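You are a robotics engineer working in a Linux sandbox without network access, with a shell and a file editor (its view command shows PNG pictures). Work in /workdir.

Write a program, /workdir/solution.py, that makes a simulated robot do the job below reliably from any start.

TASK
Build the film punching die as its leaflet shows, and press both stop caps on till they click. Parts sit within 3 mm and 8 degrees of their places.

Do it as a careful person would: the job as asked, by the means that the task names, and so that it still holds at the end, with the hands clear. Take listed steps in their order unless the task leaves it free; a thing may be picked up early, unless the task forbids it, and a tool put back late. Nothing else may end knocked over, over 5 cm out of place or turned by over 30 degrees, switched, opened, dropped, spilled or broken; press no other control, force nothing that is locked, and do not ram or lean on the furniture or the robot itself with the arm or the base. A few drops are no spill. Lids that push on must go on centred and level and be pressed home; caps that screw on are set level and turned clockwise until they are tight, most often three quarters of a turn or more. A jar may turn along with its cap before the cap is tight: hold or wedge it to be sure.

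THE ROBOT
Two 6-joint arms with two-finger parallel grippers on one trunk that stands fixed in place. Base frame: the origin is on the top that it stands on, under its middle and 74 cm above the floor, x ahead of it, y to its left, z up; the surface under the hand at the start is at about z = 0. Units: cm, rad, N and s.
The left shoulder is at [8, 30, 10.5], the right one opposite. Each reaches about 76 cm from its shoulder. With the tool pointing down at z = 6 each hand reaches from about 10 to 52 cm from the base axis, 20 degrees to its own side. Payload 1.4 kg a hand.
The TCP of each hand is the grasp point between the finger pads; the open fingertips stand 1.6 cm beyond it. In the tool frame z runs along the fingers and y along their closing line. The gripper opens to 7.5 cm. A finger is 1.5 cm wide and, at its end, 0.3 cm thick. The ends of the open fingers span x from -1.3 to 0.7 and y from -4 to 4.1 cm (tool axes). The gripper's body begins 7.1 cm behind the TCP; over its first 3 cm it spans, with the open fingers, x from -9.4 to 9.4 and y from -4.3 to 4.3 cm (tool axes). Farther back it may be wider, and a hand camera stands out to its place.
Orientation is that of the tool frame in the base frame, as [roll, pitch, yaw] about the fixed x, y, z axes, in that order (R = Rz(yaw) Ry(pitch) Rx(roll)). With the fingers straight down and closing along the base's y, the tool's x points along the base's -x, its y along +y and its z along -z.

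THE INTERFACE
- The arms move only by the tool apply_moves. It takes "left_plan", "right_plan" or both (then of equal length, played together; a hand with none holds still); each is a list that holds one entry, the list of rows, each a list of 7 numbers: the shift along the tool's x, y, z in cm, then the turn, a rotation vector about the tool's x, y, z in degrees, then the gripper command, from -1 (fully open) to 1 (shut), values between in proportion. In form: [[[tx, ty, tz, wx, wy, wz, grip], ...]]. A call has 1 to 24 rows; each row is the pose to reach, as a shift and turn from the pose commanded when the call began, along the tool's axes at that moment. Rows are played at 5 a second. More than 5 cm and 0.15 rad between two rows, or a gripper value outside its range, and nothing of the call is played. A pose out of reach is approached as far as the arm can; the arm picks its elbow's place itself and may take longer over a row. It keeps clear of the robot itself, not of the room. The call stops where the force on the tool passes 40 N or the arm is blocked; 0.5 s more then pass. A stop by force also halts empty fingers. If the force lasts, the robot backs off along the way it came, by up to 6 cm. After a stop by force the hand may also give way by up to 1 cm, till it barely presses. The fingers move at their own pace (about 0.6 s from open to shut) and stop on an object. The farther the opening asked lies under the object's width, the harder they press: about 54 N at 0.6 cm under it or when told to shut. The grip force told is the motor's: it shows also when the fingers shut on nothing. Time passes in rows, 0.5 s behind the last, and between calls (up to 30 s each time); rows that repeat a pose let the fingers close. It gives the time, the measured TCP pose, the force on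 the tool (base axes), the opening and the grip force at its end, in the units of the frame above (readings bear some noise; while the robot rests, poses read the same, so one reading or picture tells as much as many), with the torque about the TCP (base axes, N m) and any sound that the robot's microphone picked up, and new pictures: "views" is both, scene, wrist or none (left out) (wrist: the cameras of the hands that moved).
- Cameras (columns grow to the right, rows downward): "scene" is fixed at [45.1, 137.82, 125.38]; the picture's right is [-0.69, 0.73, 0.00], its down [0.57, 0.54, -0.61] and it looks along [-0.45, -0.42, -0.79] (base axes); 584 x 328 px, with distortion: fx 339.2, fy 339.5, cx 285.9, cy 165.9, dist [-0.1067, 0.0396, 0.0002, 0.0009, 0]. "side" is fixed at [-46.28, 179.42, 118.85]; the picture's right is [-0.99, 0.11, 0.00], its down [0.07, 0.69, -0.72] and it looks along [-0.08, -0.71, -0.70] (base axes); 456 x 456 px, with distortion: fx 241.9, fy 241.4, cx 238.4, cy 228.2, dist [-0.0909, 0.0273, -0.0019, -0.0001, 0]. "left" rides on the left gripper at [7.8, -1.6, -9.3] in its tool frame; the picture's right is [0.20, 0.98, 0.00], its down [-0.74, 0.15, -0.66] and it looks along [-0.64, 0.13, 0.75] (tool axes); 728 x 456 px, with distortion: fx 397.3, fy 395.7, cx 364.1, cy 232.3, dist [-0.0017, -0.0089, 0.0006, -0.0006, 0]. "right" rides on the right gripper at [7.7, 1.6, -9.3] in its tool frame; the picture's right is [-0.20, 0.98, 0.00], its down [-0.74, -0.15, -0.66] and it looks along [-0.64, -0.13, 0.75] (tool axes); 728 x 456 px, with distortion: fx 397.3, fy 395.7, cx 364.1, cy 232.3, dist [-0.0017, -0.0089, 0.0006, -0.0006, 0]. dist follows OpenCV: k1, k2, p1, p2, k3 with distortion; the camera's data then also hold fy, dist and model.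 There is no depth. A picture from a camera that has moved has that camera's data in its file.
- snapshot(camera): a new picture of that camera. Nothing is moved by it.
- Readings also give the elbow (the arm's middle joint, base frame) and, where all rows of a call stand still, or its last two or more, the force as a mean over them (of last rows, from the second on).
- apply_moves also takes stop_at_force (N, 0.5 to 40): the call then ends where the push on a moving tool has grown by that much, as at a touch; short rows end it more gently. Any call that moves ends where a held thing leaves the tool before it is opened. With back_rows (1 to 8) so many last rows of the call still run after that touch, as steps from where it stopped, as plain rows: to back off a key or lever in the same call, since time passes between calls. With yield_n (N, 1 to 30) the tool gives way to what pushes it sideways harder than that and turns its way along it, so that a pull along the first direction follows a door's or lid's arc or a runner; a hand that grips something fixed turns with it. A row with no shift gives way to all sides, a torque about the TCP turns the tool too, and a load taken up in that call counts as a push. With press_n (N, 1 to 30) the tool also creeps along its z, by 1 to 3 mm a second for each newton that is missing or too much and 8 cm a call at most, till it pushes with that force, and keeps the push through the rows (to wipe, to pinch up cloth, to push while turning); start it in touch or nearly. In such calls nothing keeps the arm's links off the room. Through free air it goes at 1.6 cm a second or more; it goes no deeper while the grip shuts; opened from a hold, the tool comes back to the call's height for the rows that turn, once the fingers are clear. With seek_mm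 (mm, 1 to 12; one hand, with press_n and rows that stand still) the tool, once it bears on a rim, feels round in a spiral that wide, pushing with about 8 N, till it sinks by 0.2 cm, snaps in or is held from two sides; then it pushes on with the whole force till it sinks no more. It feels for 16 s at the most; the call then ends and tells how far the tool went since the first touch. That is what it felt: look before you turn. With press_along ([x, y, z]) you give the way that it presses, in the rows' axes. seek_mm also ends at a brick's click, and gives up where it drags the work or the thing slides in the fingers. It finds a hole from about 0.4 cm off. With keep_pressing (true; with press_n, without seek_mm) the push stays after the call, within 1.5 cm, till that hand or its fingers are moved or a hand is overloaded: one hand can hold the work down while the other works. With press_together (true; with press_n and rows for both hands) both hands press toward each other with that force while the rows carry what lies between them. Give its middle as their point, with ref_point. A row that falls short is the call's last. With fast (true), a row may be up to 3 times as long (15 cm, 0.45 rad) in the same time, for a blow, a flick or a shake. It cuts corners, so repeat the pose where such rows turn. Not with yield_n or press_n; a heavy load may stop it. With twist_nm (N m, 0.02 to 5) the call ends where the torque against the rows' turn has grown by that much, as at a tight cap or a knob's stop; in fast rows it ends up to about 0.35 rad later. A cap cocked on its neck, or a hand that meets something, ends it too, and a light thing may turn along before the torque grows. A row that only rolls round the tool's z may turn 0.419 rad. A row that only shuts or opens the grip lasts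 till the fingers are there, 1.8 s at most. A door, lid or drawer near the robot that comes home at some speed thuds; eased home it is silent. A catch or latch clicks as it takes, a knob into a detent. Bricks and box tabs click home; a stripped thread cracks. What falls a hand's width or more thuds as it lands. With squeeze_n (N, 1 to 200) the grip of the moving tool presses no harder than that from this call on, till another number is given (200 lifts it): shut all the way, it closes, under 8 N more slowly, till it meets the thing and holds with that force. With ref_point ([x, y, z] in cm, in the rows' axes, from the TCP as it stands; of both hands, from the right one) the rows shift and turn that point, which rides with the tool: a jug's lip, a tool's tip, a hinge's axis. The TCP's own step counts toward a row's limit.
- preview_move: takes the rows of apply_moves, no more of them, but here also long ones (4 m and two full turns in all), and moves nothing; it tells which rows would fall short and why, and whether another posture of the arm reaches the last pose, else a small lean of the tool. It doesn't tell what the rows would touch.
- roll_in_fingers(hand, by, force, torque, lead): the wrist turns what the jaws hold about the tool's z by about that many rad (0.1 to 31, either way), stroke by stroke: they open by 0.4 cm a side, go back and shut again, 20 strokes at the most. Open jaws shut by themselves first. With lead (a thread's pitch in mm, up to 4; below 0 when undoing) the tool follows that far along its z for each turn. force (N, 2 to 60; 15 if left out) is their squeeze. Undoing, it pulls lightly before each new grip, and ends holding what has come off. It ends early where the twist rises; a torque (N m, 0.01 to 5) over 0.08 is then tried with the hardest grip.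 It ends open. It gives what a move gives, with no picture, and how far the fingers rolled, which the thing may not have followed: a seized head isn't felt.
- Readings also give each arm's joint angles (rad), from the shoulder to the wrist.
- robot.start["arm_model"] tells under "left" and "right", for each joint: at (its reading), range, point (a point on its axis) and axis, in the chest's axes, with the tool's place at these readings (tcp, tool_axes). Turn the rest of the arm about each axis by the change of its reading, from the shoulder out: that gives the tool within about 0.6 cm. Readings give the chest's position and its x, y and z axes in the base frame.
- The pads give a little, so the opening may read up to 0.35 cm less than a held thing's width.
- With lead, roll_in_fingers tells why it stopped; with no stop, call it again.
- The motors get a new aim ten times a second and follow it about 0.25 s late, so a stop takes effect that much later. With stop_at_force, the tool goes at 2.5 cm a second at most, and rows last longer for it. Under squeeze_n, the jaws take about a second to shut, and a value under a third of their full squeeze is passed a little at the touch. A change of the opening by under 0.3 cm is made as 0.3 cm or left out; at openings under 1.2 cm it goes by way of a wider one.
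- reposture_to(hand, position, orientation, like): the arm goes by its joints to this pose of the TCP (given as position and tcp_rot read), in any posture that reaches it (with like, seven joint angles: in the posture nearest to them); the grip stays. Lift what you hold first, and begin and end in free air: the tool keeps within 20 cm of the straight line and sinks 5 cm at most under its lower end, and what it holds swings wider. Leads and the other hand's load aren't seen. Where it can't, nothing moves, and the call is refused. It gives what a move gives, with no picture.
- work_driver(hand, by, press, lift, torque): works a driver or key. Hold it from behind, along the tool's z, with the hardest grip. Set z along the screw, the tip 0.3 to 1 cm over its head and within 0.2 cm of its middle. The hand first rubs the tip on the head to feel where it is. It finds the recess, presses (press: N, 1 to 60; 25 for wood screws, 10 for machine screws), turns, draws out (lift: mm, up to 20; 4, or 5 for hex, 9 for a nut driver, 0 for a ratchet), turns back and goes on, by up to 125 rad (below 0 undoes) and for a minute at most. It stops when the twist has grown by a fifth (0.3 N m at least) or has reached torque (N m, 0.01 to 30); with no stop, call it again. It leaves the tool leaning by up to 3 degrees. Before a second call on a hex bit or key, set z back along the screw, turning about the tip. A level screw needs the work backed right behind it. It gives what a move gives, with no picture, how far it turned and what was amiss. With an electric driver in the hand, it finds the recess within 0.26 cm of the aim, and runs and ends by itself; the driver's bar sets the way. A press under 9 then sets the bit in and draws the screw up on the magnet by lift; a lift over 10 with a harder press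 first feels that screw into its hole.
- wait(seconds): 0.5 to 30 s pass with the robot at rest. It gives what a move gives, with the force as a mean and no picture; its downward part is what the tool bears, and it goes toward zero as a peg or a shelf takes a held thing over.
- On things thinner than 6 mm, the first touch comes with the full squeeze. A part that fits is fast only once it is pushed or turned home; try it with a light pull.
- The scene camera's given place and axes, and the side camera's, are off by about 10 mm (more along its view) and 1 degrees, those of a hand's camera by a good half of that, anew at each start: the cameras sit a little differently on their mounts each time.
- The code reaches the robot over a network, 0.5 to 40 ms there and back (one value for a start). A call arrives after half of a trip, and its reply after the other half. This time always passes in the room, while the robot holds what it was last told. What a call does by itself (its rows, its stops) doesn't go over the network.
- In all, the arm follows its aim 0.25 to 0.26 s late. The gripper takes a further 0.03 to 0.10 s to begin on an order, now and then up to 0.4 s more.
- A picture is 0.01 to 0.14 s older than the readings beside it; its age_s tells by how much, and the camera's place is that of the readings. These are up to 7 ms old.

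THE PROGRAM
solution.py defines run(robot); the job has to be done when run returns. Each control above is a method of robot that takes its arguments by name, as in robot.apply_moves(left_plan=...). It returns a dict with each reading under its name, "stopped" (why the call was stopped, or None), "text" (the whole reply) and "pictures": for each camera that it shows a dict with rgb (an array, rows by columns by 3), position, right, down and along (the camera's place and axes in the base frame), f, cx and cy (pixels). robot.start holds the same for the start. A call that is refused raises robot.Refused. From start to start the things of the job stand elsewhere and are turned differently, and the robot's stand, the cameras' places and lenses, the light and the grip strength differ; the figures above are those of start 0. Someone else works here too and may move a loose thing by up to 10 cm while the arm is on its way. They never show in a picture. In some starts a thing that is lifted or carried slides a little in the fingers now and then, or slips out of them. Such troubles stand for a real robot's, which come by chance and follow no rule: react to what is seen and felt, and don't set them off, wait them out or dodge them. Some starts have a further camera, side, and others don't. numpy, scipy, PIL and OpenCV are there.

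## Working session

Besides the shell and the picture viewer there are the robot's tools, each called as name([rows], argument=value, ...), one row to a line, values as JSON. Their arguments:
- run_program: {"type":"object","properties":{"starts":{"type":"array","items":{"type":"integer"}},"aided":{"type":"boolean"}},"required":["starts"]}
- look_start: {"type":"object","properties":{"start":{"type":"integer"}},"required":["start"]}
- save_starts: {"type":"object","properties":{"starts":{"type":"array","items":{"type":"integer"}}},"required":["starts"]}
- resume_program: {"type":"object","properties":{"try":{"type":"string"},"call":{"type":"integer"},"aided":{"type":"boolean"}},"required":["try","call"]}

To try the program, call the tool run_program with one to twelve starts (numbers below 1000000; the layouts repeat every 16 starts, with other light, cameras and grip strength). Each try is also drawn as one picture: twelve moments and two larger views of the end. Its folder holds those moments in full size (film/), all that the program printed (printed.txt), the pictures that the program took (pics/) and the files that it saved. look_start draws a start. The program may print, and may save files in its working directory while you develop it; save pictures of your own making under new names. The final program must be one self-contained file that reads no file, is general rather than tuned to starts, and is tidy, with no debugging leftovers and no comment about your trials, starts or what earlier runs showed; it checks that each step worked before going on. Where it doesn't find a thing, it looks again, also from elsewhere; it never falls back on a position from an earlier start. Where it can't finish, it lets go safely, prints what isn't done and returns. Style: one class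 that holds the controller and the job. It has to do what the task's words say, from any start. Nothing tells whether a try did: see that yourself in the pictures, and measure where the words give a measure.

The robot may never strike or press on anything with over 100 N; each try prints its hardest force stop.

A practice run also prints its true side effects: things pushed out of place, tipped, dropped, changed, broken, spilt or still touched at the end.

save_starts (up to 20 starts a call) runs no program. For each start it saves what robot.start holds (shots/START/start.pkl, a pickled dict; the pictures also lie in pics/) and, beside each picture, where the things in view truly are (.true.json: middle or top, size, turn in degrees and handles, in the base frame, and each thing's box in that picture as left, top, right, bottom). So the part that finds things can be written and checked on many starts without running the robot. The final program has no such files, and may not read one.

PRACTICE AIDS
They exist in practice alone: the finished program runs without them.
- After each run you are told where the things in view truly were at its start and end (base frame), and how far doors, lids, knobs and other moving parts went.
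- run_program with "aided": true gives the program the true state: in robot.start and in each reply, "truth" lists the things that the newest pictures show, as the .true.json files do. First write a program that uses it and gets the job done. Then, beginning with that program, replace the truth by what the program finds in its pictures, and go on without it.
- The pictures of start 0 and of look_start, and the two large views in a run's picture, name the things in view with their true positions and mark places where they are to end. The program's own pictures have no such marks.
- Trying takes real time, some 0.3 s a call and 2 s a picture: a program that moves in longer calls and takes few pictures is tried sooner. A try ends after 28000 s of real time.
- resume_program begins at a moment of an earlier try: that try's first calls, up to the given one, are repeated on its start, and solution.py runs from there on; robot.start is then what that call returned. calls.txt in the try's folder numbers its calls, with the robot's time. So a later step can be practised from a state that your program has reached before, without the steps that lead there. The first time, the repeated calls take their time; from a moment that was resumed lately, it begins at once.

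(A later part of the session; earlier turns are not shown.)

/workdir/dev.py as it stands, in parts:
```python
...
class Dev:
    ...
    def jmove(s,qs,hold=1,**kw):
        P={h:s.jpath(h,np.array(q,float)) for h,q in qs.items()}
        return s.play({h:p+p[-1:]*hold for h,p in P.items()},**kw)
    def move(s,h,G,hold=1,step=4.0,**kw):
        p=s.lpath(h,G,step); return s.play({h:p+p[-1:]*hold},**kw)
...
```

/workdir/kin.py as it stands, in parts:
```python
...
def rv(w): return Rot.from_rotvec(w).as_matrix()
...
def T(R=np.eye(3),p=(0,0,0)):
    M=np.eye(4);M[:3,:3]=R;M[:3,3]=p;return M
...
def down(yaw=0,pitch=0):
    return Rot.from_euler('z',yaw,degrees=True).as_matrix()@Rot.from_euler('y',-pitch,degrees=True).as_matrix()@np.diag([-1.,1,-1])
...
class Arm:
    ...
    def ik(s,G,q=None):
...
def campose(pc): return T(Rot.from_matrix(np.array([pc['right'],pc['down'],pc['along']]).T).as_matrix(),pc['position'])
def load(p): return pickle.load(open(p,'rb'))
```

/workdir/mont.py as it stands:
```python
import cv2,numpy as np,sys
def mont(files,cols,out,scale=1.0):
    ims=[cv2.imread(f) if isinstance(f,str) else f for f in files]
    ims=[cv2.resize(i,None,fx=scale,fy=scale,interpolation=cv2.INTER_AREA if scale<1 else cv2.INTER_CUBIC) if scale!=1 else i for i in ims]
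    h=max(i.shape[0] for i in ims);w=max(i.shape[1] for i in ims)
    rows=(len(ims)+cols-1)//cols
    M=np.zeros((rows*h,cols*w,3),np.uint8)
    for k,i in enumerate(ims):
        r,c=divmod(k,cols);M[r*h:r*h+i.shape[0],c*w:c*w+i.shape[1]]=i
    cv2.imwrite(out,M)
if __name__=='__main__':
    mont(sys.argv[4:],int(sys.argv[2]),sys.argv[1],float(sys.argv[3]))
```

run_program(starts=[8,9,10,11,12,13,14,15], aided=true)

```text
start 8: the program ran to its end; ended at 37 s after 15 calls; force stops 0; side effects: none; picture: runs/006_start8/film.png
truly, at the start (base frame, cm): black die plate middle [32.4, 19.5, 0.5], turned 71.0 degrees; brass guide plate middle [13.5, 3.7, 0.4], turned 109.0 degrees; red top plate middle [43.7, 4.1, 0.6], turned -86.0 degrees; window punch middle [43.2, -33.8, 1.7], turned 30.0 degrees; yellow die spring middle [38.7, -20.5, 1.9], turned -87.0 degrees; black stop cap middle [42.5, -23.3, 0.9], turned 6.0 degrees; cracked screen middle [25.5, -39.5, 1.6], turned -87.0 degrees; red plug middle [34.0, 46.3, 0.6], turned 180.0 degrees; blue plug middle [29.9, 44.3, 0.6], turned -180.0 degrees; display leaflet middle [58.9, -59.0, 13.3], turned -90.0 degrees; punching die leaflet middle [59.6, -0.5, 13.3], turned -93.0 degrees; wiring chart middle [63.9, 65.2, 13.3], turned -90.0 degrees
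truly, at the end (base frame, cm): black die plate middle [32.4, 19.5, 0.5], turned 71.0 degrees; brass guide plate middle [13.5, 3.7, 0.4], turned 109.0 degrees; red top plate middle [43.7, 4.1, 0.6], turned -86.0 degrees; window punch middle [43.2, -33.8, 1.7], turned 30.0 degrees; yellow die spring middle [38.7, -20.5, 1.9], turned -87.0 degrees; black stop cap middle [42.5, -23.3, 0.9], turned 6.0 degrees; cracked screen middle [25.5, -39.5, 1.6], turned -87.0 degrees; punching die leaflet middle [59.6, -0.5, 13.3], turned -93.0 degrees; black front bezel middle [28.0, -59.0, 3.8], turned -90.0 degrees; clear cover window middle [28.0, -59.0, 3.2], turned -90.0 degrees; new screen middle [28.0, -59.0, 2.6], turned -90.0 degrees; panel back case middle [28.0, -59.0, 2.9], turned -90.0 degrees
NOTE 15 ["left hand out of reach, approached as far as the arm can: row 4 (row 4: the arm can't take that pose from this posture; short by 1.0 cm and 0.0 rad)"]

start 9: the program ran to its end; ended at 36 s after 15 calls; force stops 0; side effects: none; picture: runs/006_start9/film.png
truly, at the start (base frame, cm): black die plate middle [34.0, 23.4, 0.5], turned -74.0 degrees; brass guide plate middle [18.0, 19.4, 0.4], turned 128.0 degrees; red top plate middle [41.8, 2.8, 0.6], turned -72.0 degrees; window punch middle [38.5, -12.8, 1.7], turned -53.0 degrees; yellow die spring middle [15.6, 5.8, 1.9], turned -165.0 degrees; yellow die spring middle [17.5, -18.1, 1.9], turned 105.0 degrees; black stop cap middle [33.2, 2.6, 0.9], turned -24.0 degrees; black stop cap middle [37.1, -20.7, 0.9], turned -35.0 degrees; cracked screen middle [25.5, -39.5, 1.6], turned -87.0 degrees; red plug middle [34.0, 46.3, 0.6], turned 180.0 degrees; blue plug middle [29.9,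 44.3, 0.6], turned -180.0 degrees; black plug middle [25.8, 45.5, 0.6], turned 180.0 degrees; yellow plug middle [21.7, 43.5, 0.6], turned 180.0 degrees; green plug middle [17.6, 44.8, 0.6], turned 180.0 degrees; punching die leaflet middle [59.2, -3.8, 13.3], turned -91.0 degrees; black front bezel middle [28.0, -59.0, 3.8], turned -90.0 degrees
truly, at the end (base frame, cm): black die plate middle [34.0, 23.4, 0.5], turned -74.0 degrees; brass guide plate middle [18.0, 19.4, 0.4], turned 128.0 degrees; red top plate middle [41.8, 2.8, 0.6], turned -72.0 degrees; window punch middle [38.5, -12.8, 1.7], turned -53.0 degrees; yellow die spring middle [15.6, 5.8, 1.9], turned -165.0 degrees; yellow die spring middle [17.5, -18.1, 1.9], turned 105.0 degrees; black stop cap middle [33.2, 2.6, 0.9], turned -24.0 degrees; black stop cap middle [37.1, -20.7, 0.9], turned -35.0 degrees; cracked screen middle [25.5, -39.5, 1.6], turned -87.0 degrees; punching die leaflet middle [59.2, -3.8, 13.3], turned -91.0 degrees; silver thumb nut middle [28.0, -53.4, 4.9], turned -90.0 degrees; black front bezel middle [28.0, -59.0, 3.8], turned -90.0 degrees; clear cover window middle [28.0, -59.0, 3.2], turned -90.0 degrees; new screen middle [28.0, -59.0, 2.6], turned -90.0 degrees; panel back case middle [28.0, -59.0, 2.9], turned -90.0 degrees
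NOTE 15 ["left hand out of reach, approached as far as the arm can: row 3 (row 3: the arm can't take that pose from this posture; short by 1.2 cm and 0.0 rad)"]

start 10: the program ran to its end; ended at 37 s after 15 calls; force stops 0; side effects: none; picture: runs/006_start10/film.png
truly, at the start (base frame, cm): black die plate middle [36.0, 55.6, 0.5], turned -132.0 degrees; brass guide plate middle [9.2, 49.2, 0.4], turned 42.0 degrees; red top plate middle [40.2, 36.7, 0.6], turned 110.0 degrees; window punch middle [17.6, 16.2, 1.7], turned 128.0 degrees; square punch middle [51.1, 7.0, 1.7], turned -64.0 degrees; yellow die spring middle [41.1, 18.5, 1.9], turned 98.0 degrees; black stop cap middle [38.1, 23.7, 0.9], turned -128.0 degrees; black front bezel middle [28.0, -29.0, 3.8], turned -90.0 degrees; new screen middle [28.0, -29.0, 2.6], turned -90.0 degrees; display leaflet middle [58.9, -29.0, 13.3], turned -90.0 degrees; punching die leaflet middle [61.0, 32.5, 13.3], turned -92.0 degrees; scrap tray middle [31.5, -49.0, 1.1], turned -90.0 degrees; cracked screen middle [25.5, -9.5, 1.6], turned -87.0 degrees
truly, at the end (base frame, cm): black die plate middle [36.0, 55.6, 0.5], turned -132.0 degrees; brass guide plate middle [9.2, 49.2, 0.4], turned 42.0 degrees; red top plate middle [40.2, 36.7, 0.6], turned 110.0 degrees; window punch middle [17.6, 16.2, 1.7], turned 128.0 degrees; black stop cap middle [51.0, 1.6, 0.9], turned -89.0 degrees; silver thumb nut middle [28.0, -34.6, 4.9], turned -90.0 degrees; black front bezel middle [28.0, -29.0, 3.8], turned -90.0 degrees; new screen middle [28.0, -29.0, 2.6], turned -90.0 degrees; cracked screen middle [25.5, -9.5, 1.6], turned -87.0 degrees; scrap tray middle [31.5, -49.0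, 1.1], turned -90.0 degrees; punching die leaflet middle [61.0, 32.5, 13.3], turned -92.0 degrees; display leaflet middle [58.9, -29.0, 13.3], turned -90.0 degrees

start 11: the program ran to its end; ended at 37 s after 15 calls; force stops 0; side effects: none; picture: runs/006_start11/film.png
truly, at the start (base frame, cm): black die plate middle [41.7, 30.2, 0.5], turned -116.0 degrees; brass guide plate middle [13.8, 7.7, 0.4], turned -4.0 degrees; red top plate middle [29.2, 39.7, 0.6], turned 93.0 degrees; window punch middle [33.1, 25.2, 1.7], turned -44.0 degrees; yellow die spring middle [15.8, 18.4, 1.9], turned 55.0 degrees; yellow die spring middle [18.8, -2.4, 1.9], turned -11.0 degrees; black stop cap middle [45.2, 15.0, 0.9], turned 93.0 degrees; cracked screen middle [25.5, -29.5, 1.6], turned -87.0 degrees; silver thumb nut middle [28.0, -43.4, 4.9], turned -90.0 degrees; black front bezel middle [28.0, -49.0, 3.8], turned -90.0 degrees; clear cover window middle [28.0, -49.0, 3.2], turned -90.0 degrees; new screen middle [28.0, -49.0, 2.6], turned -90.0 degrees; panel back case middle [28.0, -49.0, 2.9], turned -90.0 degrees; display leaflet middle [58.9, -49.0, 13.3], turned -90.0 degrees; punching die leaflet middle [61.1, 10.7, 13.3], turned -88.0 degrees; silver thumb nut middle [28.0, -54.6, 4.9], turned -90.0 degrees
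truly, at the end (base frame, cm): black die plate middle [41.7, 30.2, 0.5], turned -116.0 degrees; brass guide plate middle [13.8, 7.7, 0.4], turned -4.0 degrees; red top plate middle [29.2, 39.7, 0.6], turned 93.0 degrees; window punch middle [33.1, 25.2, 1.7], turned -44.0 degrees; yellow die spring middle [15.8, 18.4, 1.9], turned 55.0 degrees; yellow die spring middle [18.8, -2.4, 1.9], turned -11.0 degrees; cracked screen middle [25.5, -29.5, 1.6], turned -87.0 degrees; silver thumb nut middle [28.0, -43.4, 4.9], turned -90.0 degrees; black front bezel middle [28.0, -49.0, 3.8], turned -90.0 degrees; clear cover window middle [28.0, -49.0, 3.2], turned -90.0 degrees; new screen middle [28.0, -49.0, 2.6], turned -90.0 degrees; panel back case middle [28.0, -49.0, 2.9], turned -90.0 degrees; silver thumb nut middle [28.0, -54.6, 4.9], turned -90.0 degrees; punching die leaflet middle [61.1, 10.7, 13.3], turned -88.0 degrees; display leaflet middle [58.9, -49.0, 13.3], turned -90.0 degrees

start 12: the program ran to its end; ended at 38 s after 15 calls; force stops 0; side effects: none; picture: runs/006_start12/film.png
truly, at the start (base frame, cm): black die plate middle [9.7, 47.1, 0.5], turned 48.0 degrees; brass guide plate middle [26.7, 53.2, 0.4], turned 174.0 degrees; red top plate middle [36.3, 21.0, 0.6], turned -90.0 degrees; window punch middle [52.6, 5.1, 1.7], turned 48.0 degrees; yellow die spring middle [45.6, 11.6, 1.9], turned -87.0 degrees; yellow die spring middle [8.5, 10.3, 1.9], turned 99.0 degrees; black stop cap middle [36.9, 43.6, 0.9], turned -56.0 degrees; black stop cap middle [36.0, 33.3, 0.9], turned 103.0 degrees; black front bezel middle [28.0, -29.0, 3.8], turned -90.0 degrees; silver thumb nut middle [28.0, -34.6, 4.9],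 turned -90.0 degrees; silver thumb nut middle [28.0, -23.4, 4.9], turned -90.0 degrees; display leaflet middle [58.9, -29.0, 13.3], turned -90.0 degrees; punching die leaflet middle [60.4, 40.1, 13.3], turned -92.0 degrees; scrap tray middle [31.5, -49.0, 1.1], turned -90.0 degrees; cracked screen middle [25.5, -9.5, 1.6], turned -87.0 degrees
truly, at the end (base frame, cm): black die plate middle [9.7, 47.1, 0.5], turned 48.0 degrees; brass guide plate middle [26.7, 53.2, 0.4], turned 174.0 degrees; red top plate middle [36.3, 21.0, 0.6], turned -90.0 degrees; window punch middle [52.6, 5.1, 1.7], turned 48.0 degrees; pilot punch middle [44.3, -3.9, 1.7], turned -37.0 degrees; yellow die spring middle [45.6, 11.6, 1.9], turned -87.0 degrees; yellow die spring middle [8.5, 10.3, 1.9], turned 99.0 degrees; silver thumb nut middle [28.0, -34.6, 4.9], turned -90.0 degrees; black front bezel middle [28.0, -29.0, 3.8], turned -90.0 degrees; scrap tray middle [31.5, -49.0, 1.1], turned -90.0 degrees; cracked screen middle [25.5, -9.5, 1.6], turned -87.0 degrees; punching die leaflet middle [60.4, 40.1, 13.3], turned -92.0 degrees; display leaflet middle [58.9, -29.0, 13.3], turned -90.0 degrees

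start 13: the program ran to its end; ended at 37 s after 15 calls; force stops 0; side effects: none; picture: runs/006_start13/film.png
truly, at the start (base frame, cm): black die plate middle [40.8, 20.7, 0.5], turned 128.0 degrees; brass guide plate middle [20.4, 31.9, 0.4], turned 172.0 degrees; red top plate middle [41.4, -11.6, 0.6], turned 97.0 degrees; window punch middle [32.9, -21.1, 1.7], turned 61.0 degrees; yellow die spring middle [44.9, 2.4, 1.9], turned 91.0 degrees; yellow die spring middle [36.6, 6.3, 1.9], turned -160.0 degrees; cracked screen middle [25.5, -29.5, 1.6], turned -87.0 degrees; silver thumb nut middle [28.0, -43.4, 4.9], turned -90.0 degrees; black front bezel middle [28.0, -49.0, 3.8], turned -90.0 degrees; new screen middle [28.0, -49.0, 2.6], turned -90.0 degrees; panel back case middle [28.0, -49.0, 2.9], turned -90.0 degrees; display leaflet middle [58.9, -49.0, 13.3], turned -90.0 degrees; punching die leaflet middle [58.8, 9.5, 13.3], turned -87.0 degrees; silver thumb nut middle [28.0, -54.6, 4.9], turned -90.0 degrees; scrap tray middle [31.5, -69.0, 1.1], turned -90.0 degrees
truly, at the end (base frame, cm): black die plate middle [40.8, 20.7, 0.5], turned 128.0 degrees; brass guide plate middle [20.4, 31.9, 0.4], turned 172.0 degrees; red top plate middle [41.4, -11.6, 0.6], turned 97.0 degrees; window punch middle [32.9, -21.1, 1.7], turned 61.0 degrees; yellow die spring middle [44.9, 2.4, 1.9], turned 91.0 degrees; yellow die spring middle [36.6, 6.3, 1.9], turned -160.0 degrees; cracked screen middle [25.5, -29.5, 1.6], turned -87.0 degrees; silver thumb nut middle [28.0, -43.4, 4.9], turned -90.0 degrees; black front bezel middle [28.0, -49.0, 3.8], turned -90.0 degrees; new screen middle [28.0, -49.0, 2.6], turned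 -90.0 degrees; panel back case middle [28.0, -49.0, 2.9], turned -90.0 degrees; punching die leaflet middle [58.8, 9.5, 13.3], turned -87.0 degrees; silver thumb nut middle [28.0, -54.6, 4.9], turned -90.0 degrees; display leaflet middle [58.9, -49.0, 13.3], turned -90.0 degrees

start 14: the program ran to its end; ended at 37 s after 15 calls; force stops 0; side effects: none; picture: runs/006_start14/film.png
truly, at the start (base frame, cm): black die plate middle [40.1, 15.8, 0.5], turned 85.0 degrees; brass guide plate middle [12.3, 11.3, 0.4], turned 82.0 degrees; red top plate middle [23.7, 23.4, 0.6], turned 83.0 degrees; window punch middle [43.3, -8.5, 1.7], turned -115.0 degrees; yellow die spring middle [13.1, 0.9, 1.9], turned -25.0 degrees; yellow die spring middle [19.5, -11.2, 1.9], turned 160.0 degrees; black stop cap middle [44.0, -17.2, 0.9], turned 133.0 degrees; cracked screen middle [25.5, -39.5, 1.6], turned -87.0 degrees; red plug middle [34.0, 46.3, 0.6], turned 180.0 degrees; silver thumb nut middle [28.0, -53.4, 4.9], turned -90.0 degrees; black front bezel middle [28.0, -59.0, 3.8], turned -90.0 degrees; new screen middle [28.0, -59.0, 2.6], turned -90.0 degrees; panel back case middle [28.0, -59.0, 2.9], turned -90.0 degrees; punching die leaflet middle [61.1, -1.9, 13.3], turned -95.0 degrees; display leaflet middle [58.9, -59.0, 13.3], turned -90.0 degrees; silver thumb nut middle [28.0, -64.6, 4.9], turned -90.0 degrees
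truly, at the end (base frame, cm): black die plate middle [40.1, 15.8, 0.5], turned 85.0 degrees; brass guide plate middle [12.3, 11.3, 0.4], turned 82.0 degrees; red top plate middle [23.7, 23.4, 0.6], turned 83.0 degrees; window punch middle [43.3, -8.5, 1.7], turned -115.0 degrees; yellow die spring middle [13.1, 0.9, 1.9], turned -25.0 degrees; yellow die spring middle [19.5, -11.2, 1.9], turned 160.0 degrees; black stop cap middle [44.0, -17.2, 0.9], turned 133.0 degrees; cracked screen middle [25.5, -39.5, 1.6], turned -87.0 degrees; silver thumb nut middle [28.0, -53.4, 4.9], turned -90.0 degrees; punching die leaflet middle [61.1, -1.9, 13.3], turned -95.0 degrees; black front bezel middle [28.0, -59.0, 3.8], turned -90.0 degrees; clear cover window middle [28.0, -59.0, 3.2], turned -90.0 degrees; new screen middle [28.0, -59.0, 2.6], turned -90.0 degrees; panel back case middle [28.0, -59.0, 2.9], turned -90.0 degrees; silver thumb nut middle [28.0, -64.6, 4.9], turned -90.0 degrees
NOTE 15 ["left hand out of reach, approached as far as the arm can: row 4 (row 4: the arm can't take that pose from this posture; short by 2.3 cm and 0.0 rad)"]

start 15: the program ran to its end; ended at 37 s after 15 calls; force stops 0; side effects: none; picture: runs/006_start15/film.png
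truly, at the start (base frame, cm): black die plate middle [8.8, 14.6, 0.5], turned -2.0 degrees; brass guide plate middle [28.1, 31.2, 0.4], turned -45.0 degrees; red top plate middle [39.0, 11.5, 0.6], turned -89.0 degrees; window punch middle [44.8, -9.9, 1.7], turned 39.0 degrees; square punch middle [39.6, -10.6, 1.7], turned 173.0 degrees; yellow die spring middle [45.0, 12.1, 1.9], turned 90.0 degrees; yellow die spring middle [13.9, 6.0, 1.9], turned 44.0 degrees; black stop cap middle [39.7, -4.7, 0.9], turned -168.0 degrees; black stop cap middle [45.2, 0.5, 0.9], turned -24.0 degrees; cracked screen middle [25.5, -29.5, 1.6], turned -87.0 degrees; silver thumb nut middle [28.0, -43.4, 4.9], turned -90.0 degrees; black front bezel middle [28.0, -49.0, 3.8], turned -90.0 degrees; new screen middle [28.0, -49.0, 2.6], turned -90.0 degrees; panel back case middle [28.0, -49.0, 2.9], turned -90.0 degrees; display leaflet middle [58.9, -49.0, 13.3], turned -90.0 degrees; punching die leaflet middle [59.0, 5.3, 13.3], turned -89.0 degrees
truly, at the end (base frame, cm): black die plate middle [8.8, 14.6, 0.5], turned -2.0 degrees; brass guide plate middle [28.1, 31.2, 0.4], turned -45.0 degrees; red top plate middle [39.0, 11.5, 0.6], turned -89.0 degrees; window punch middle [44.8, -9.9, 1.7], turned 39.0 degrees; square punch middle [39.6, -10.6, 1.7], turned 173.0 degrees; yellow die spring middle [13.9, 6.0, 1.9], turned 44.0 degrees; black stop cap middle [39.7, -4.7, 0.9], turned -168.0 degrees; black stop cap middle [45.2, 0.5, 0.9], turned -24.0 degrees; cracked screen middle [25.5, -29.5, 1.6], turned -87.0 degrees; silver thumb nut middle [28.0, -43.4, 4.9], turned -90.0 degrees; black front bezel middle [28.0, -49.0, 3.8], turned -90.0 degrees; clear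 cover window middle [28.0, -49.0, 3.2], turned -90.0 degrees; new screen middle [28.0, -49.0, 2.6], turned -90.0 degrees; punching die leaflet middle [59.0, 5.3, 13.3], turned -89.0 degrees; panel back case middle [28.0, -49.0, 2.9], turned -90.0 degrees; silver thumb nut middle [28.0, -54.6, 4.9], turned -90.0 degrees
NOTE 15 ["left hand out of reach, approached as far as the arm can: row 6 (row 6: the arm can't take that pose from this posture; short by 1.5 cm and 0.0 rad)"]
```

```bash
cd /workdir; cat > vis.py <<'E'
from kin import *
import cv2,glob
from mont import mont
def project(pc,C,P):
    X=(np.asarray(P,float)-C[:3,3])@C[:3,:3]
    x=X[...,0]/X[...,2];y=X[...,1]/X[...,2];k1,k2,p1,p2,k3=pc['dist'];r2=x*x+y*y;g=1+k1*r2+k2*r2*r2
    return np.stack([pc['f']*(x*g+2*p1*x*y+p2*(r2+2*x*x))+pc['cx'],pc['fy']*(y*g+p1*(r2+2*y*y)+2*p2*x*y)+pc['cy']],-1),X[...,2],r2
def ortho(pc,C,x0,x1,y0,y1,res,z=0):
    xs=np.arange(x1,x0,-res);ys=np.arange(y1,y0,-res)
    P=np.stack(np.broadcast_arrays(xs[:,None],ys[None,:],z),-1)
    uv,Z,r2=project(pc,C,P); uv[(Z<1)|(r2>1.6)]=-100
    return cv2.remap(pc['rgb'],uv[...,0].astype('f4'),uv[...,1].astype('f4'),cv2.INTER_CUBIC),uv
def pics(log,tag=None):
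    return [(h,r,r['pictures'][h]) for r in log if tag is None or r.get('tag')==tag for h in r.get('pictures',{}) if h in('left','right')]
def save(p,rgb): cv2.imwrite(p,np.ascontiguousarray(rgb[...,::-1]))
def bgr(rgb): return np.ascontiguousarray(rgb[...,::-1])
E
ls runs; python3 - <<'E'
from vis import *
import json
out=[];sizes={}
TR={}
for k in range(16):
    D=load(glob.glob(f'runs/00[56]_start{k}/log.pkl')[0])
    tr={}
    for r in [D['start']]+D['log']:
        for t in r.get('truth',[]):
            sizes.setdefault(t['name'],set()).add(tuple(t['size'])); tr[(t['name'],tuple(t['centre']))]=t
    TR[k]=list(tr.values())
    acc=None
    for h,r,pc in pics(D['log'],'survey'):
        C=campose(pc); ly=[t for t in TR[k] if t['name']=='punching die leaflet'][0]['centre'][1]
        im,uv=ortho(pc,C,-2,60,ly-42,ly+40,0.14,0.5)
        u,v=uv[...,0],uv[...,1]
        ok=(u>1)&(u<726)&(v>1)&(v<454)&~(v>165+np.abs(u-365)*0.95)
        w=np.where(ok,1/(1+((u-364)/400)**2+((v-200)/300)**2),0)
        if acc is None: acc,W=im,w
        else: m=w>W; acc[m]=im[m]; W=np.maximum(W,w)
    acc[W==0]=0; cv2.putText(acc,f'{k} y={ly}',(5,20),0,.6,(255,255,0),2); out.append(bgr(acc))
mont(out[:9],3,'v/a.png');mont(out[9:],3,'v/b.png')
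print({k:v for k,v in sizes.items() if 'plug' not in k})
pickle.dump(TR,open('truth.pkl','wb'))
mont([bgr(pc['rgb'][::-1,::-1]) for k in (0,5,9) for h,r,pc in pics(load(glob.glob(f'runs/00[56]_start{k}/log.pkl')[0])['log'],'leaflet')],2,'v/c.png',1.2)
E
```

```text
002_start0
003_start9
004_start9
005_start0
005_start1
005_start2
005_start3
005_start4
005_start5
005_start6
005_start7
006_start10
006_start11
006_start12
006_start13
006_start14
006_start15
006_start8
006_start9
{'black die plate': {(12.0, 5.6, 1.0)}, 'brass guide plate': {(12.0, 5.6, 0.8)}, 'red top plate': {(18.4, 4.8, 1.2)}, 'window punch': {(3.0, 2.6, 3.3)}, 'yellow die spring': {(2.1, 2.1, 3.8)}, 'black stop cap': {(2.0, 2.0, 1.8)}, 'scrap tray': {(12.0, 19.0, 2.2)}, 'black front bezel': {(13.2, 6.0, 0.8)}, 'new screen': {(12.8, 5.2, 0.8)}, 'display leaflet': {(42.0, 19.3, 26.5)}, 'punching die leaflet': {(42.0, 19.3, 26.5)}, 'cracked screen': {(12.8, 5.2, 0.8)}, 'square punch': {(1.5, 1.5, 3.3)}, 'steel dowel': {(0.8, 0.8, 4.0)}, 'pilot punch': {(1.3, 1.3, 3.3)}, 'panel back case': {(13.2, 6.0, 4.5)}, 'silver thumb nut': {(2.4, 2.4, 1.5)}, 'clear cover window': {(13.0, 5.6, 0.4)}, 'wiring chart': {(42.0, 19.3, 26.5)}}
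```

View /workdir/v/a.png

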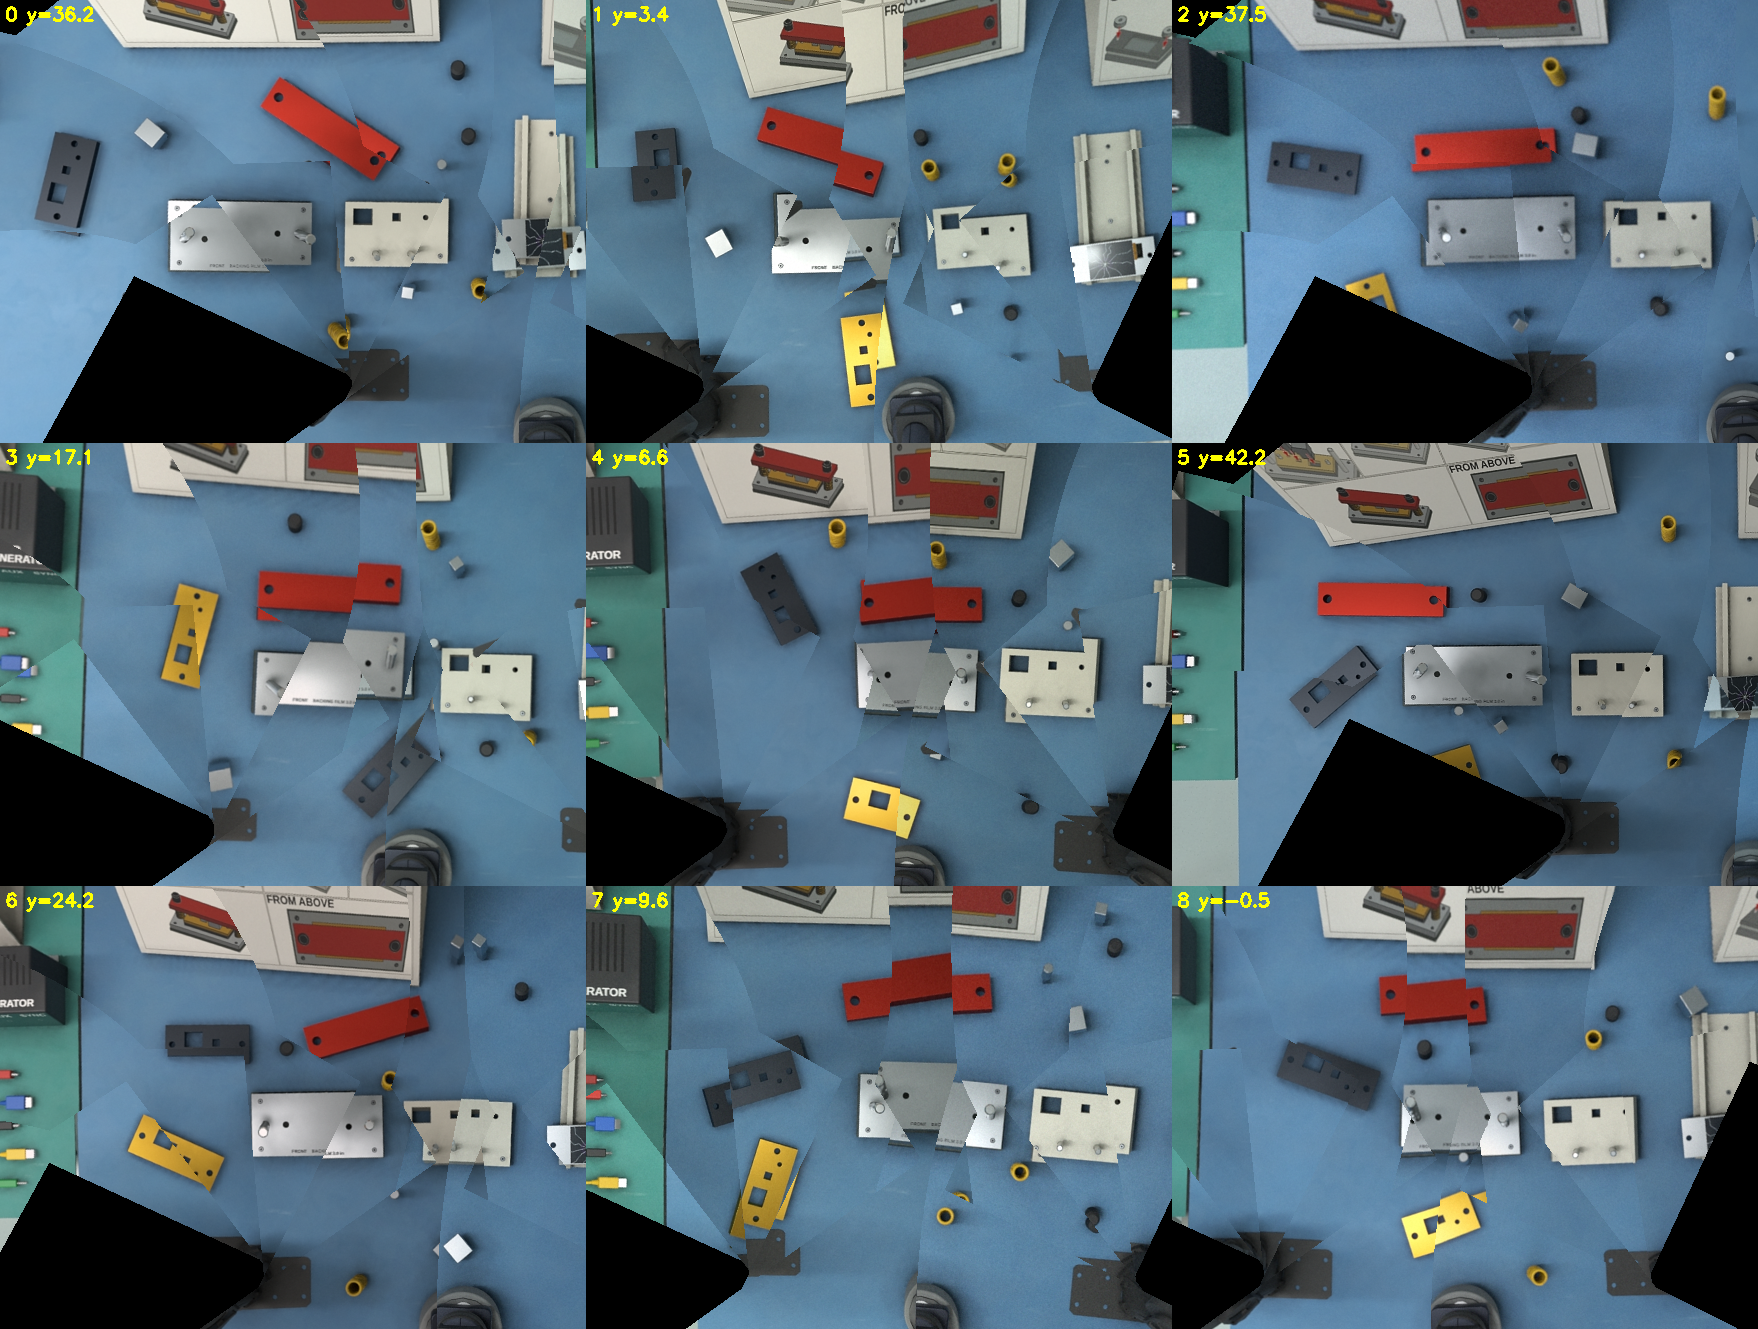

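View /workdir/v/b.png

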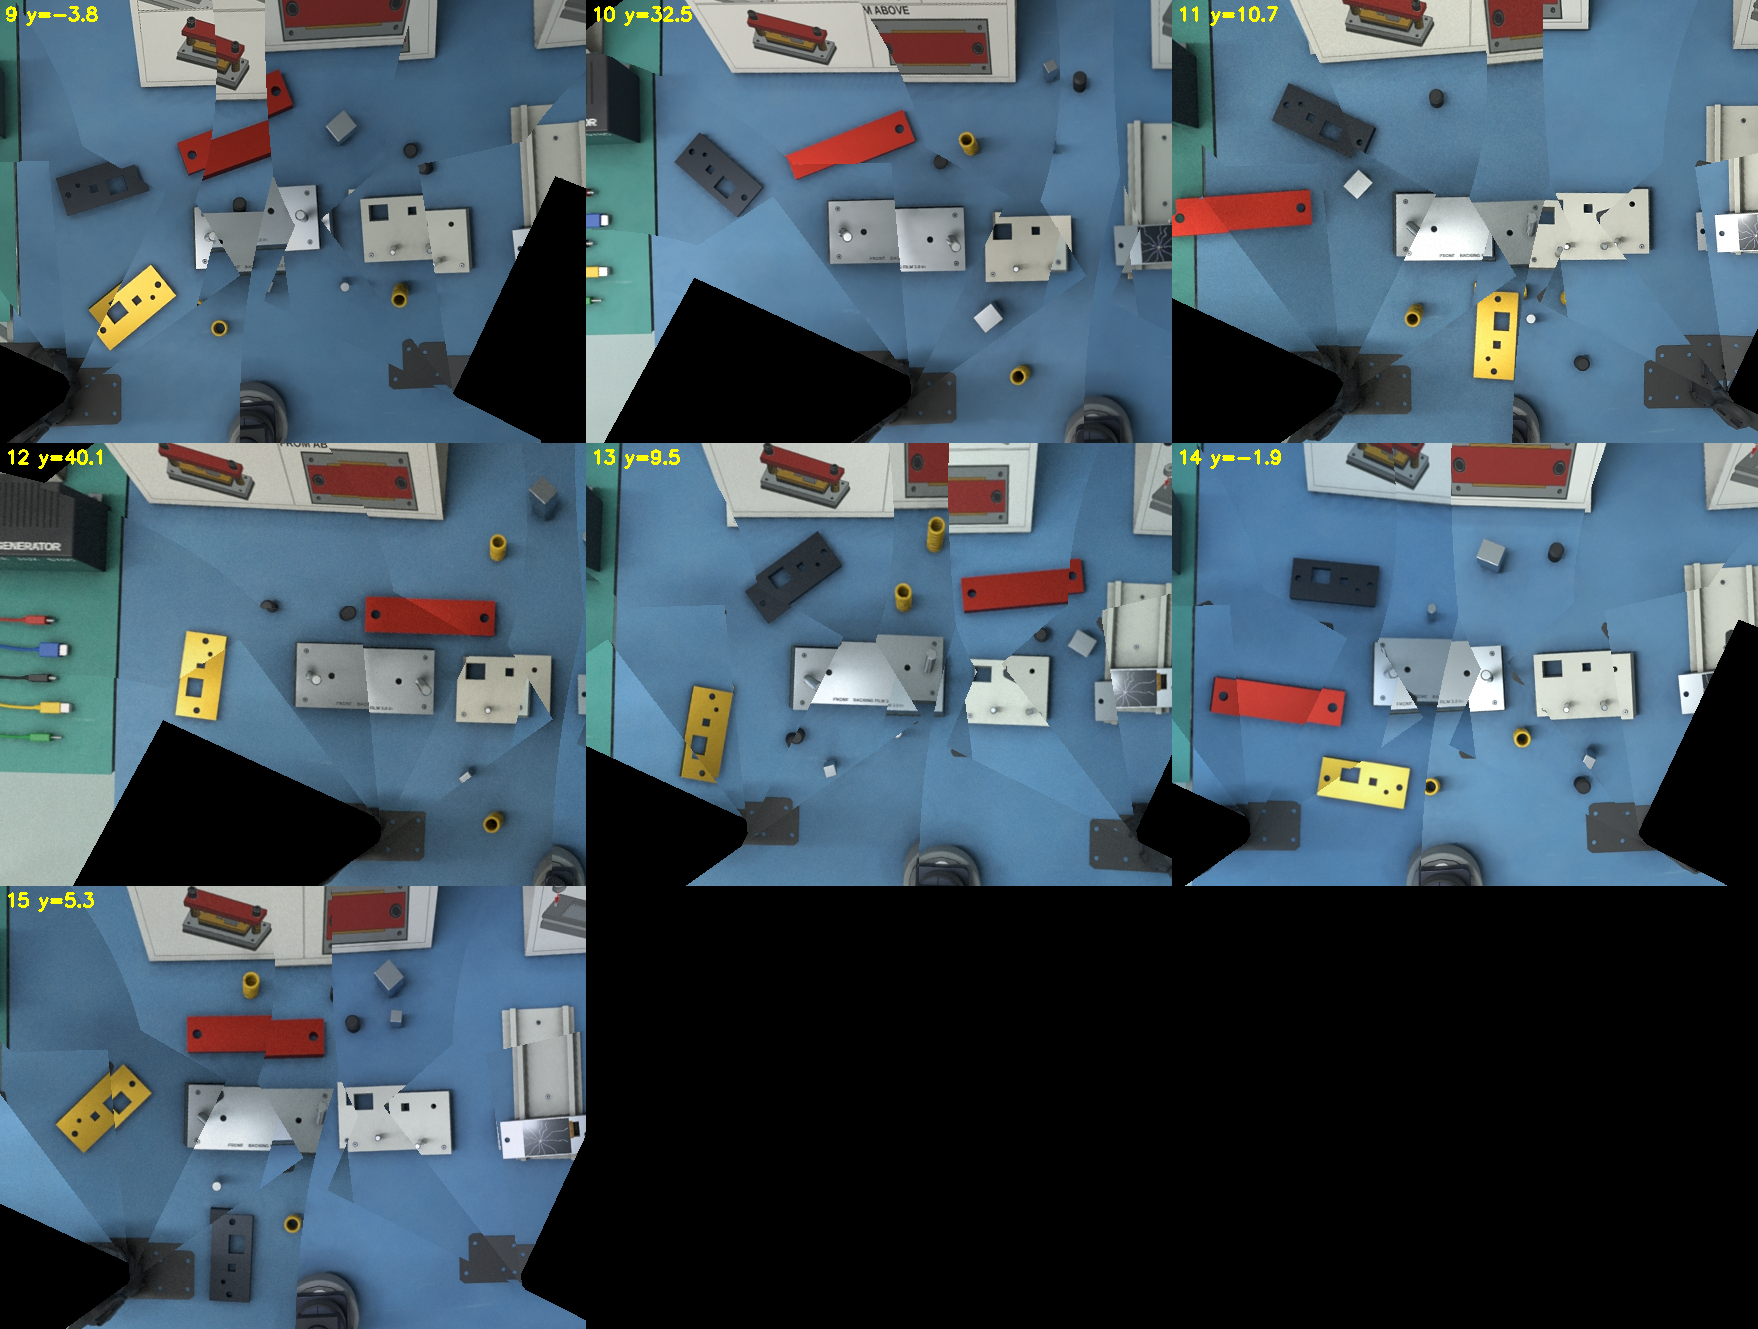

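View /workdir/v/c.png

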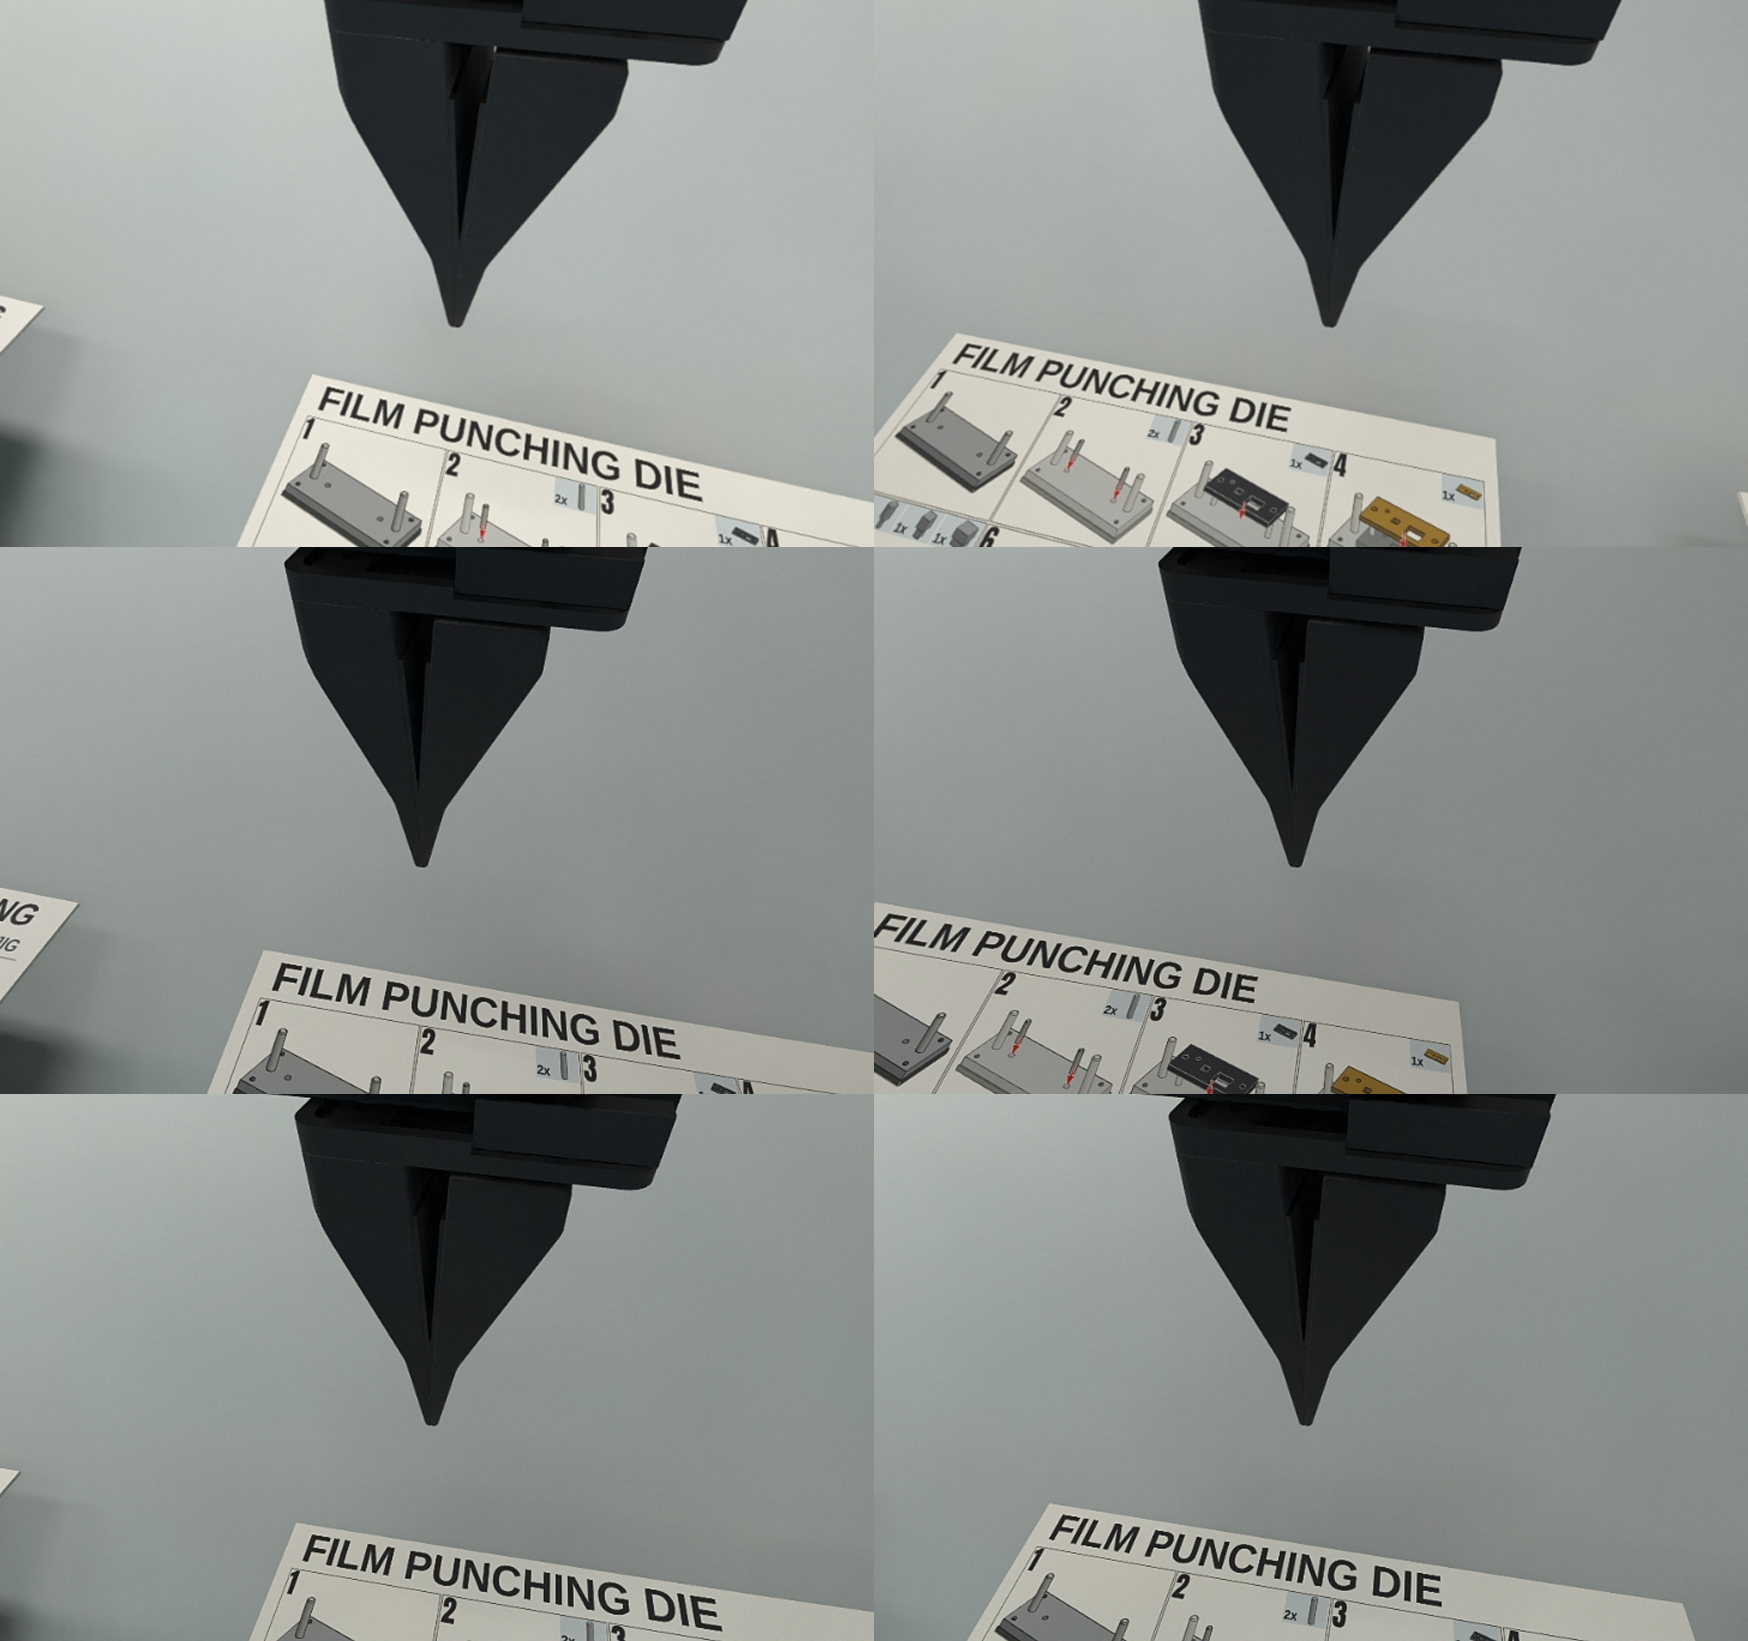

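```bash
cd /workdir
python3 - <<'E'
from vis import *
TR=load('truth.pkl')
for k in range(16):
    print(k,[(t['name'][:6],t['centre']) for t in TR[k] if t['name'] in('steel dowel','square punch','pilot punch')])
E
cat > solution.py <<'E'
import sys; sys.path.insert(0,'/workdir')
from dev import *
def aim(d,h,P,dist,yaw,pitch,px=(364,110),roll=0):
    A=d.arm[h]; R=down(yaw,pitch)@rv([np.radians(roll),0,0]); ray=np.array([(px[0]-364)/397,(px[1]-232)/397,1]); ray/=np.linalg.norm(ray)
    loc=A.cam[:3,3]+A.cam[:3,:3]@ray*dist
    return T(R,np.array(P)-R@loc)
def run(robot):
    d=Dev(robot); d.g={'left':1,'right':1}; h='left'; A=d.arm[h]
    def look(P,dist,yaw,pitch,tag,**k):
        G=aim(d,h,P,dist,yaw,pitch,**k); q,e=A.ik(G)
        print(tag,G[:3,3].round(1),q.round(2),round(e,3))
        if e<.01 and G[2,3]>3.4:
            up=d.cmd[h].copy(); up[2,3]=max(up[2,3],12); d.move(h,up)
            G2=G.copy(); G2[2,3]=max(G[2,3],12); q2,e=A.ik(G2)
            d.jmove({h:q2}); d.move(h,G,views='wrist',hold=3,tag=tag)
    for y,z in ((51,20),(41,20),(31,20),(21,20),(51,13),(41,13),(21,13),(46,5),(26,5)):
        look((52+z*.72,y,z),19,0,40,'leaf')
    for y in (35,41,29):
        look((27,y,2),21,0,0,'base')
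    look((27,35,2),22,70,0,'base'); look((27,35,2),22,-70,0,'base'); look((27,35,2),24,0,25,'base'); look((27,35,2),24,0,-12,'base')
    look((27,41,3),16,0,0,'base'); look((27,29,3),16,0,0,'base'); look((27,35,3),20,0,40,'base')
    for yaw,p in ((0,0),(-40,0),(-90,0),(0,35)): look((26,13,2),19,yaw,p,'rack')
    for nm,P in (('window',(40.3,52.3,1.7)),('pilot',(35.2,14.3,1.7)),('cap',(39.5,10.8,.9)),('spring',(18.9,9,1.9)),('square',(18.3,18,1.7))):
        a=np.degrees(np.arctan2(P[1]-30,P[0]-6))
        look(P,15,a,0,nm); look(P,15.5,a,25,nm)
    for nm,P in (('black',(34.2,64,.5)),('brass',(10.4,52.2,.4)),('red',(40.8,29.3,.6))):
        a=np.degrees(np.arctan2(P[1]-30,P[0]-6))
        look(P,19,a,0,nm); look(P,19,a-60,0,nm)
    d.save()
E
```

```text
0 [('square', [18.4, 18.5, 1.7]), ('steel ', [23.9, 22.4, 2.0]), ('steel ', [23.9, 17.6, 2.0]), ('pilot ', [35.2, 14.3, 1.7])]
1 [('square', [16.4, -5.9, 1.7]), ('steel ', [23.9, -7.6, 2.0]), ('pilot ', [8.0, -13.3, 1.7]), ('steel ', [23.9, -12.4, 2.0])]
2 [('square', [14.9, 28.3, 1.7]), ('steel ', [23.9, 12.4, 2.0]), ('steel ', [23.9, 7.6, 2.0]), ('pilot ', [9.4, 1.3, 1.7])]
3 [('pilot ', [31.2, -2.5, 1.7]), ('square', [41.9, -5.3, 1.7]), ('steel ', [23.9, -7.6, 2.0]), ('steel ', [23.9, -12.4, 2.0])]
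4 [('square', [17.7, -2.9, 1.7]), ('pilot ', [34.4, -22.1, 1.7]), ('steel ', [23.9, -17.6, 2.0]), ('steel ', [23.9, -22.4, 2.0])]
5 [('square', [20.6, 36.9, 1.7]), ('pilot ', [22.3, 42.8, 1.7]), ('steel ', [23.9, 22.4, 2.0]), ('steel ', [23.9, 17.6, 2.0])]
6 [('square', [52.6, -1.3, 1.7]), ('pilot ', [17.8, 7.9, 1.7]), ('steel ', [23.9, 2.4, 2.0]), ('steel ', [23.9, -2.4, 2.0])]
7 [('pilot ', [47.0, -12.9, 1.7]), ('steel ', [23.9, -17.6, 2.0]), ('steel ', [23.9, -22.4, 2.0]), ('square', [54.6, -19.9, 1.7])]
8 [('pilot ', [22.0, -1.1, 1.7]), ('square', [38.0, -1.7, 1.7]), ('steel ', [23.9, -17.6, 2.0]), ('steel ', [23.9, -22.4, 2.0])]
9 [('square', [21.2, -0.6, 1.7]), ('pilot ', [18.2, -12.1, 1.7]), ('steel ', [23.9, -17.6, 2.0]), ('steel ', [23.9, -22.4, 2.0])]
10 [('square', [51.1, 7.0, 1.7]), ('steel ', [23.9, 12.4, 2.0]), ('steel ', [23.9, 7.6, 2.0]), ('pilot ', [41.0, 5.8, 1.7])]
11 [('square', [8.5, 0.8, 1.7]), ('pilot ', [15.3, -3.9, 1.7]), ('steel ', [23.9, -7.6, 2.0]), ('steel ', [23.9, -12.4, 2.0])]
12 [('square', [15.1, 14.8, 1.7]), ('steel ', [23.9, 12.4, 2.0]), ('steel ', [23.9, 7.6, 2.0]), ('pilot ', [44.3, -3.9, 1.7])]
13 [('square', [14.6, 14.9, 1.7]), ('pilot ', [18.8, 6.5, 1.7]), ('steel ', [23.9, -7.6, 2.0]), ('steel ', [23.9, -12.4, 2.0])]
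14 [('pilot ', [35.3, 2.5, 1.7]), ('square', [16.9, -20.0, 1.7]), ('steel ', [23.9, -17.6, 2.0]), ('steel ', [23.9, -22.4, 2.0])]
15 [('square', [39.6, -10.6, 1.7]), ('pilot ', [18.7, 16.2, 1.7]), ('steel ', [23.9, -7.6, 2.0]), ('steel ', [23.9, -12.4, 2.0])]
```

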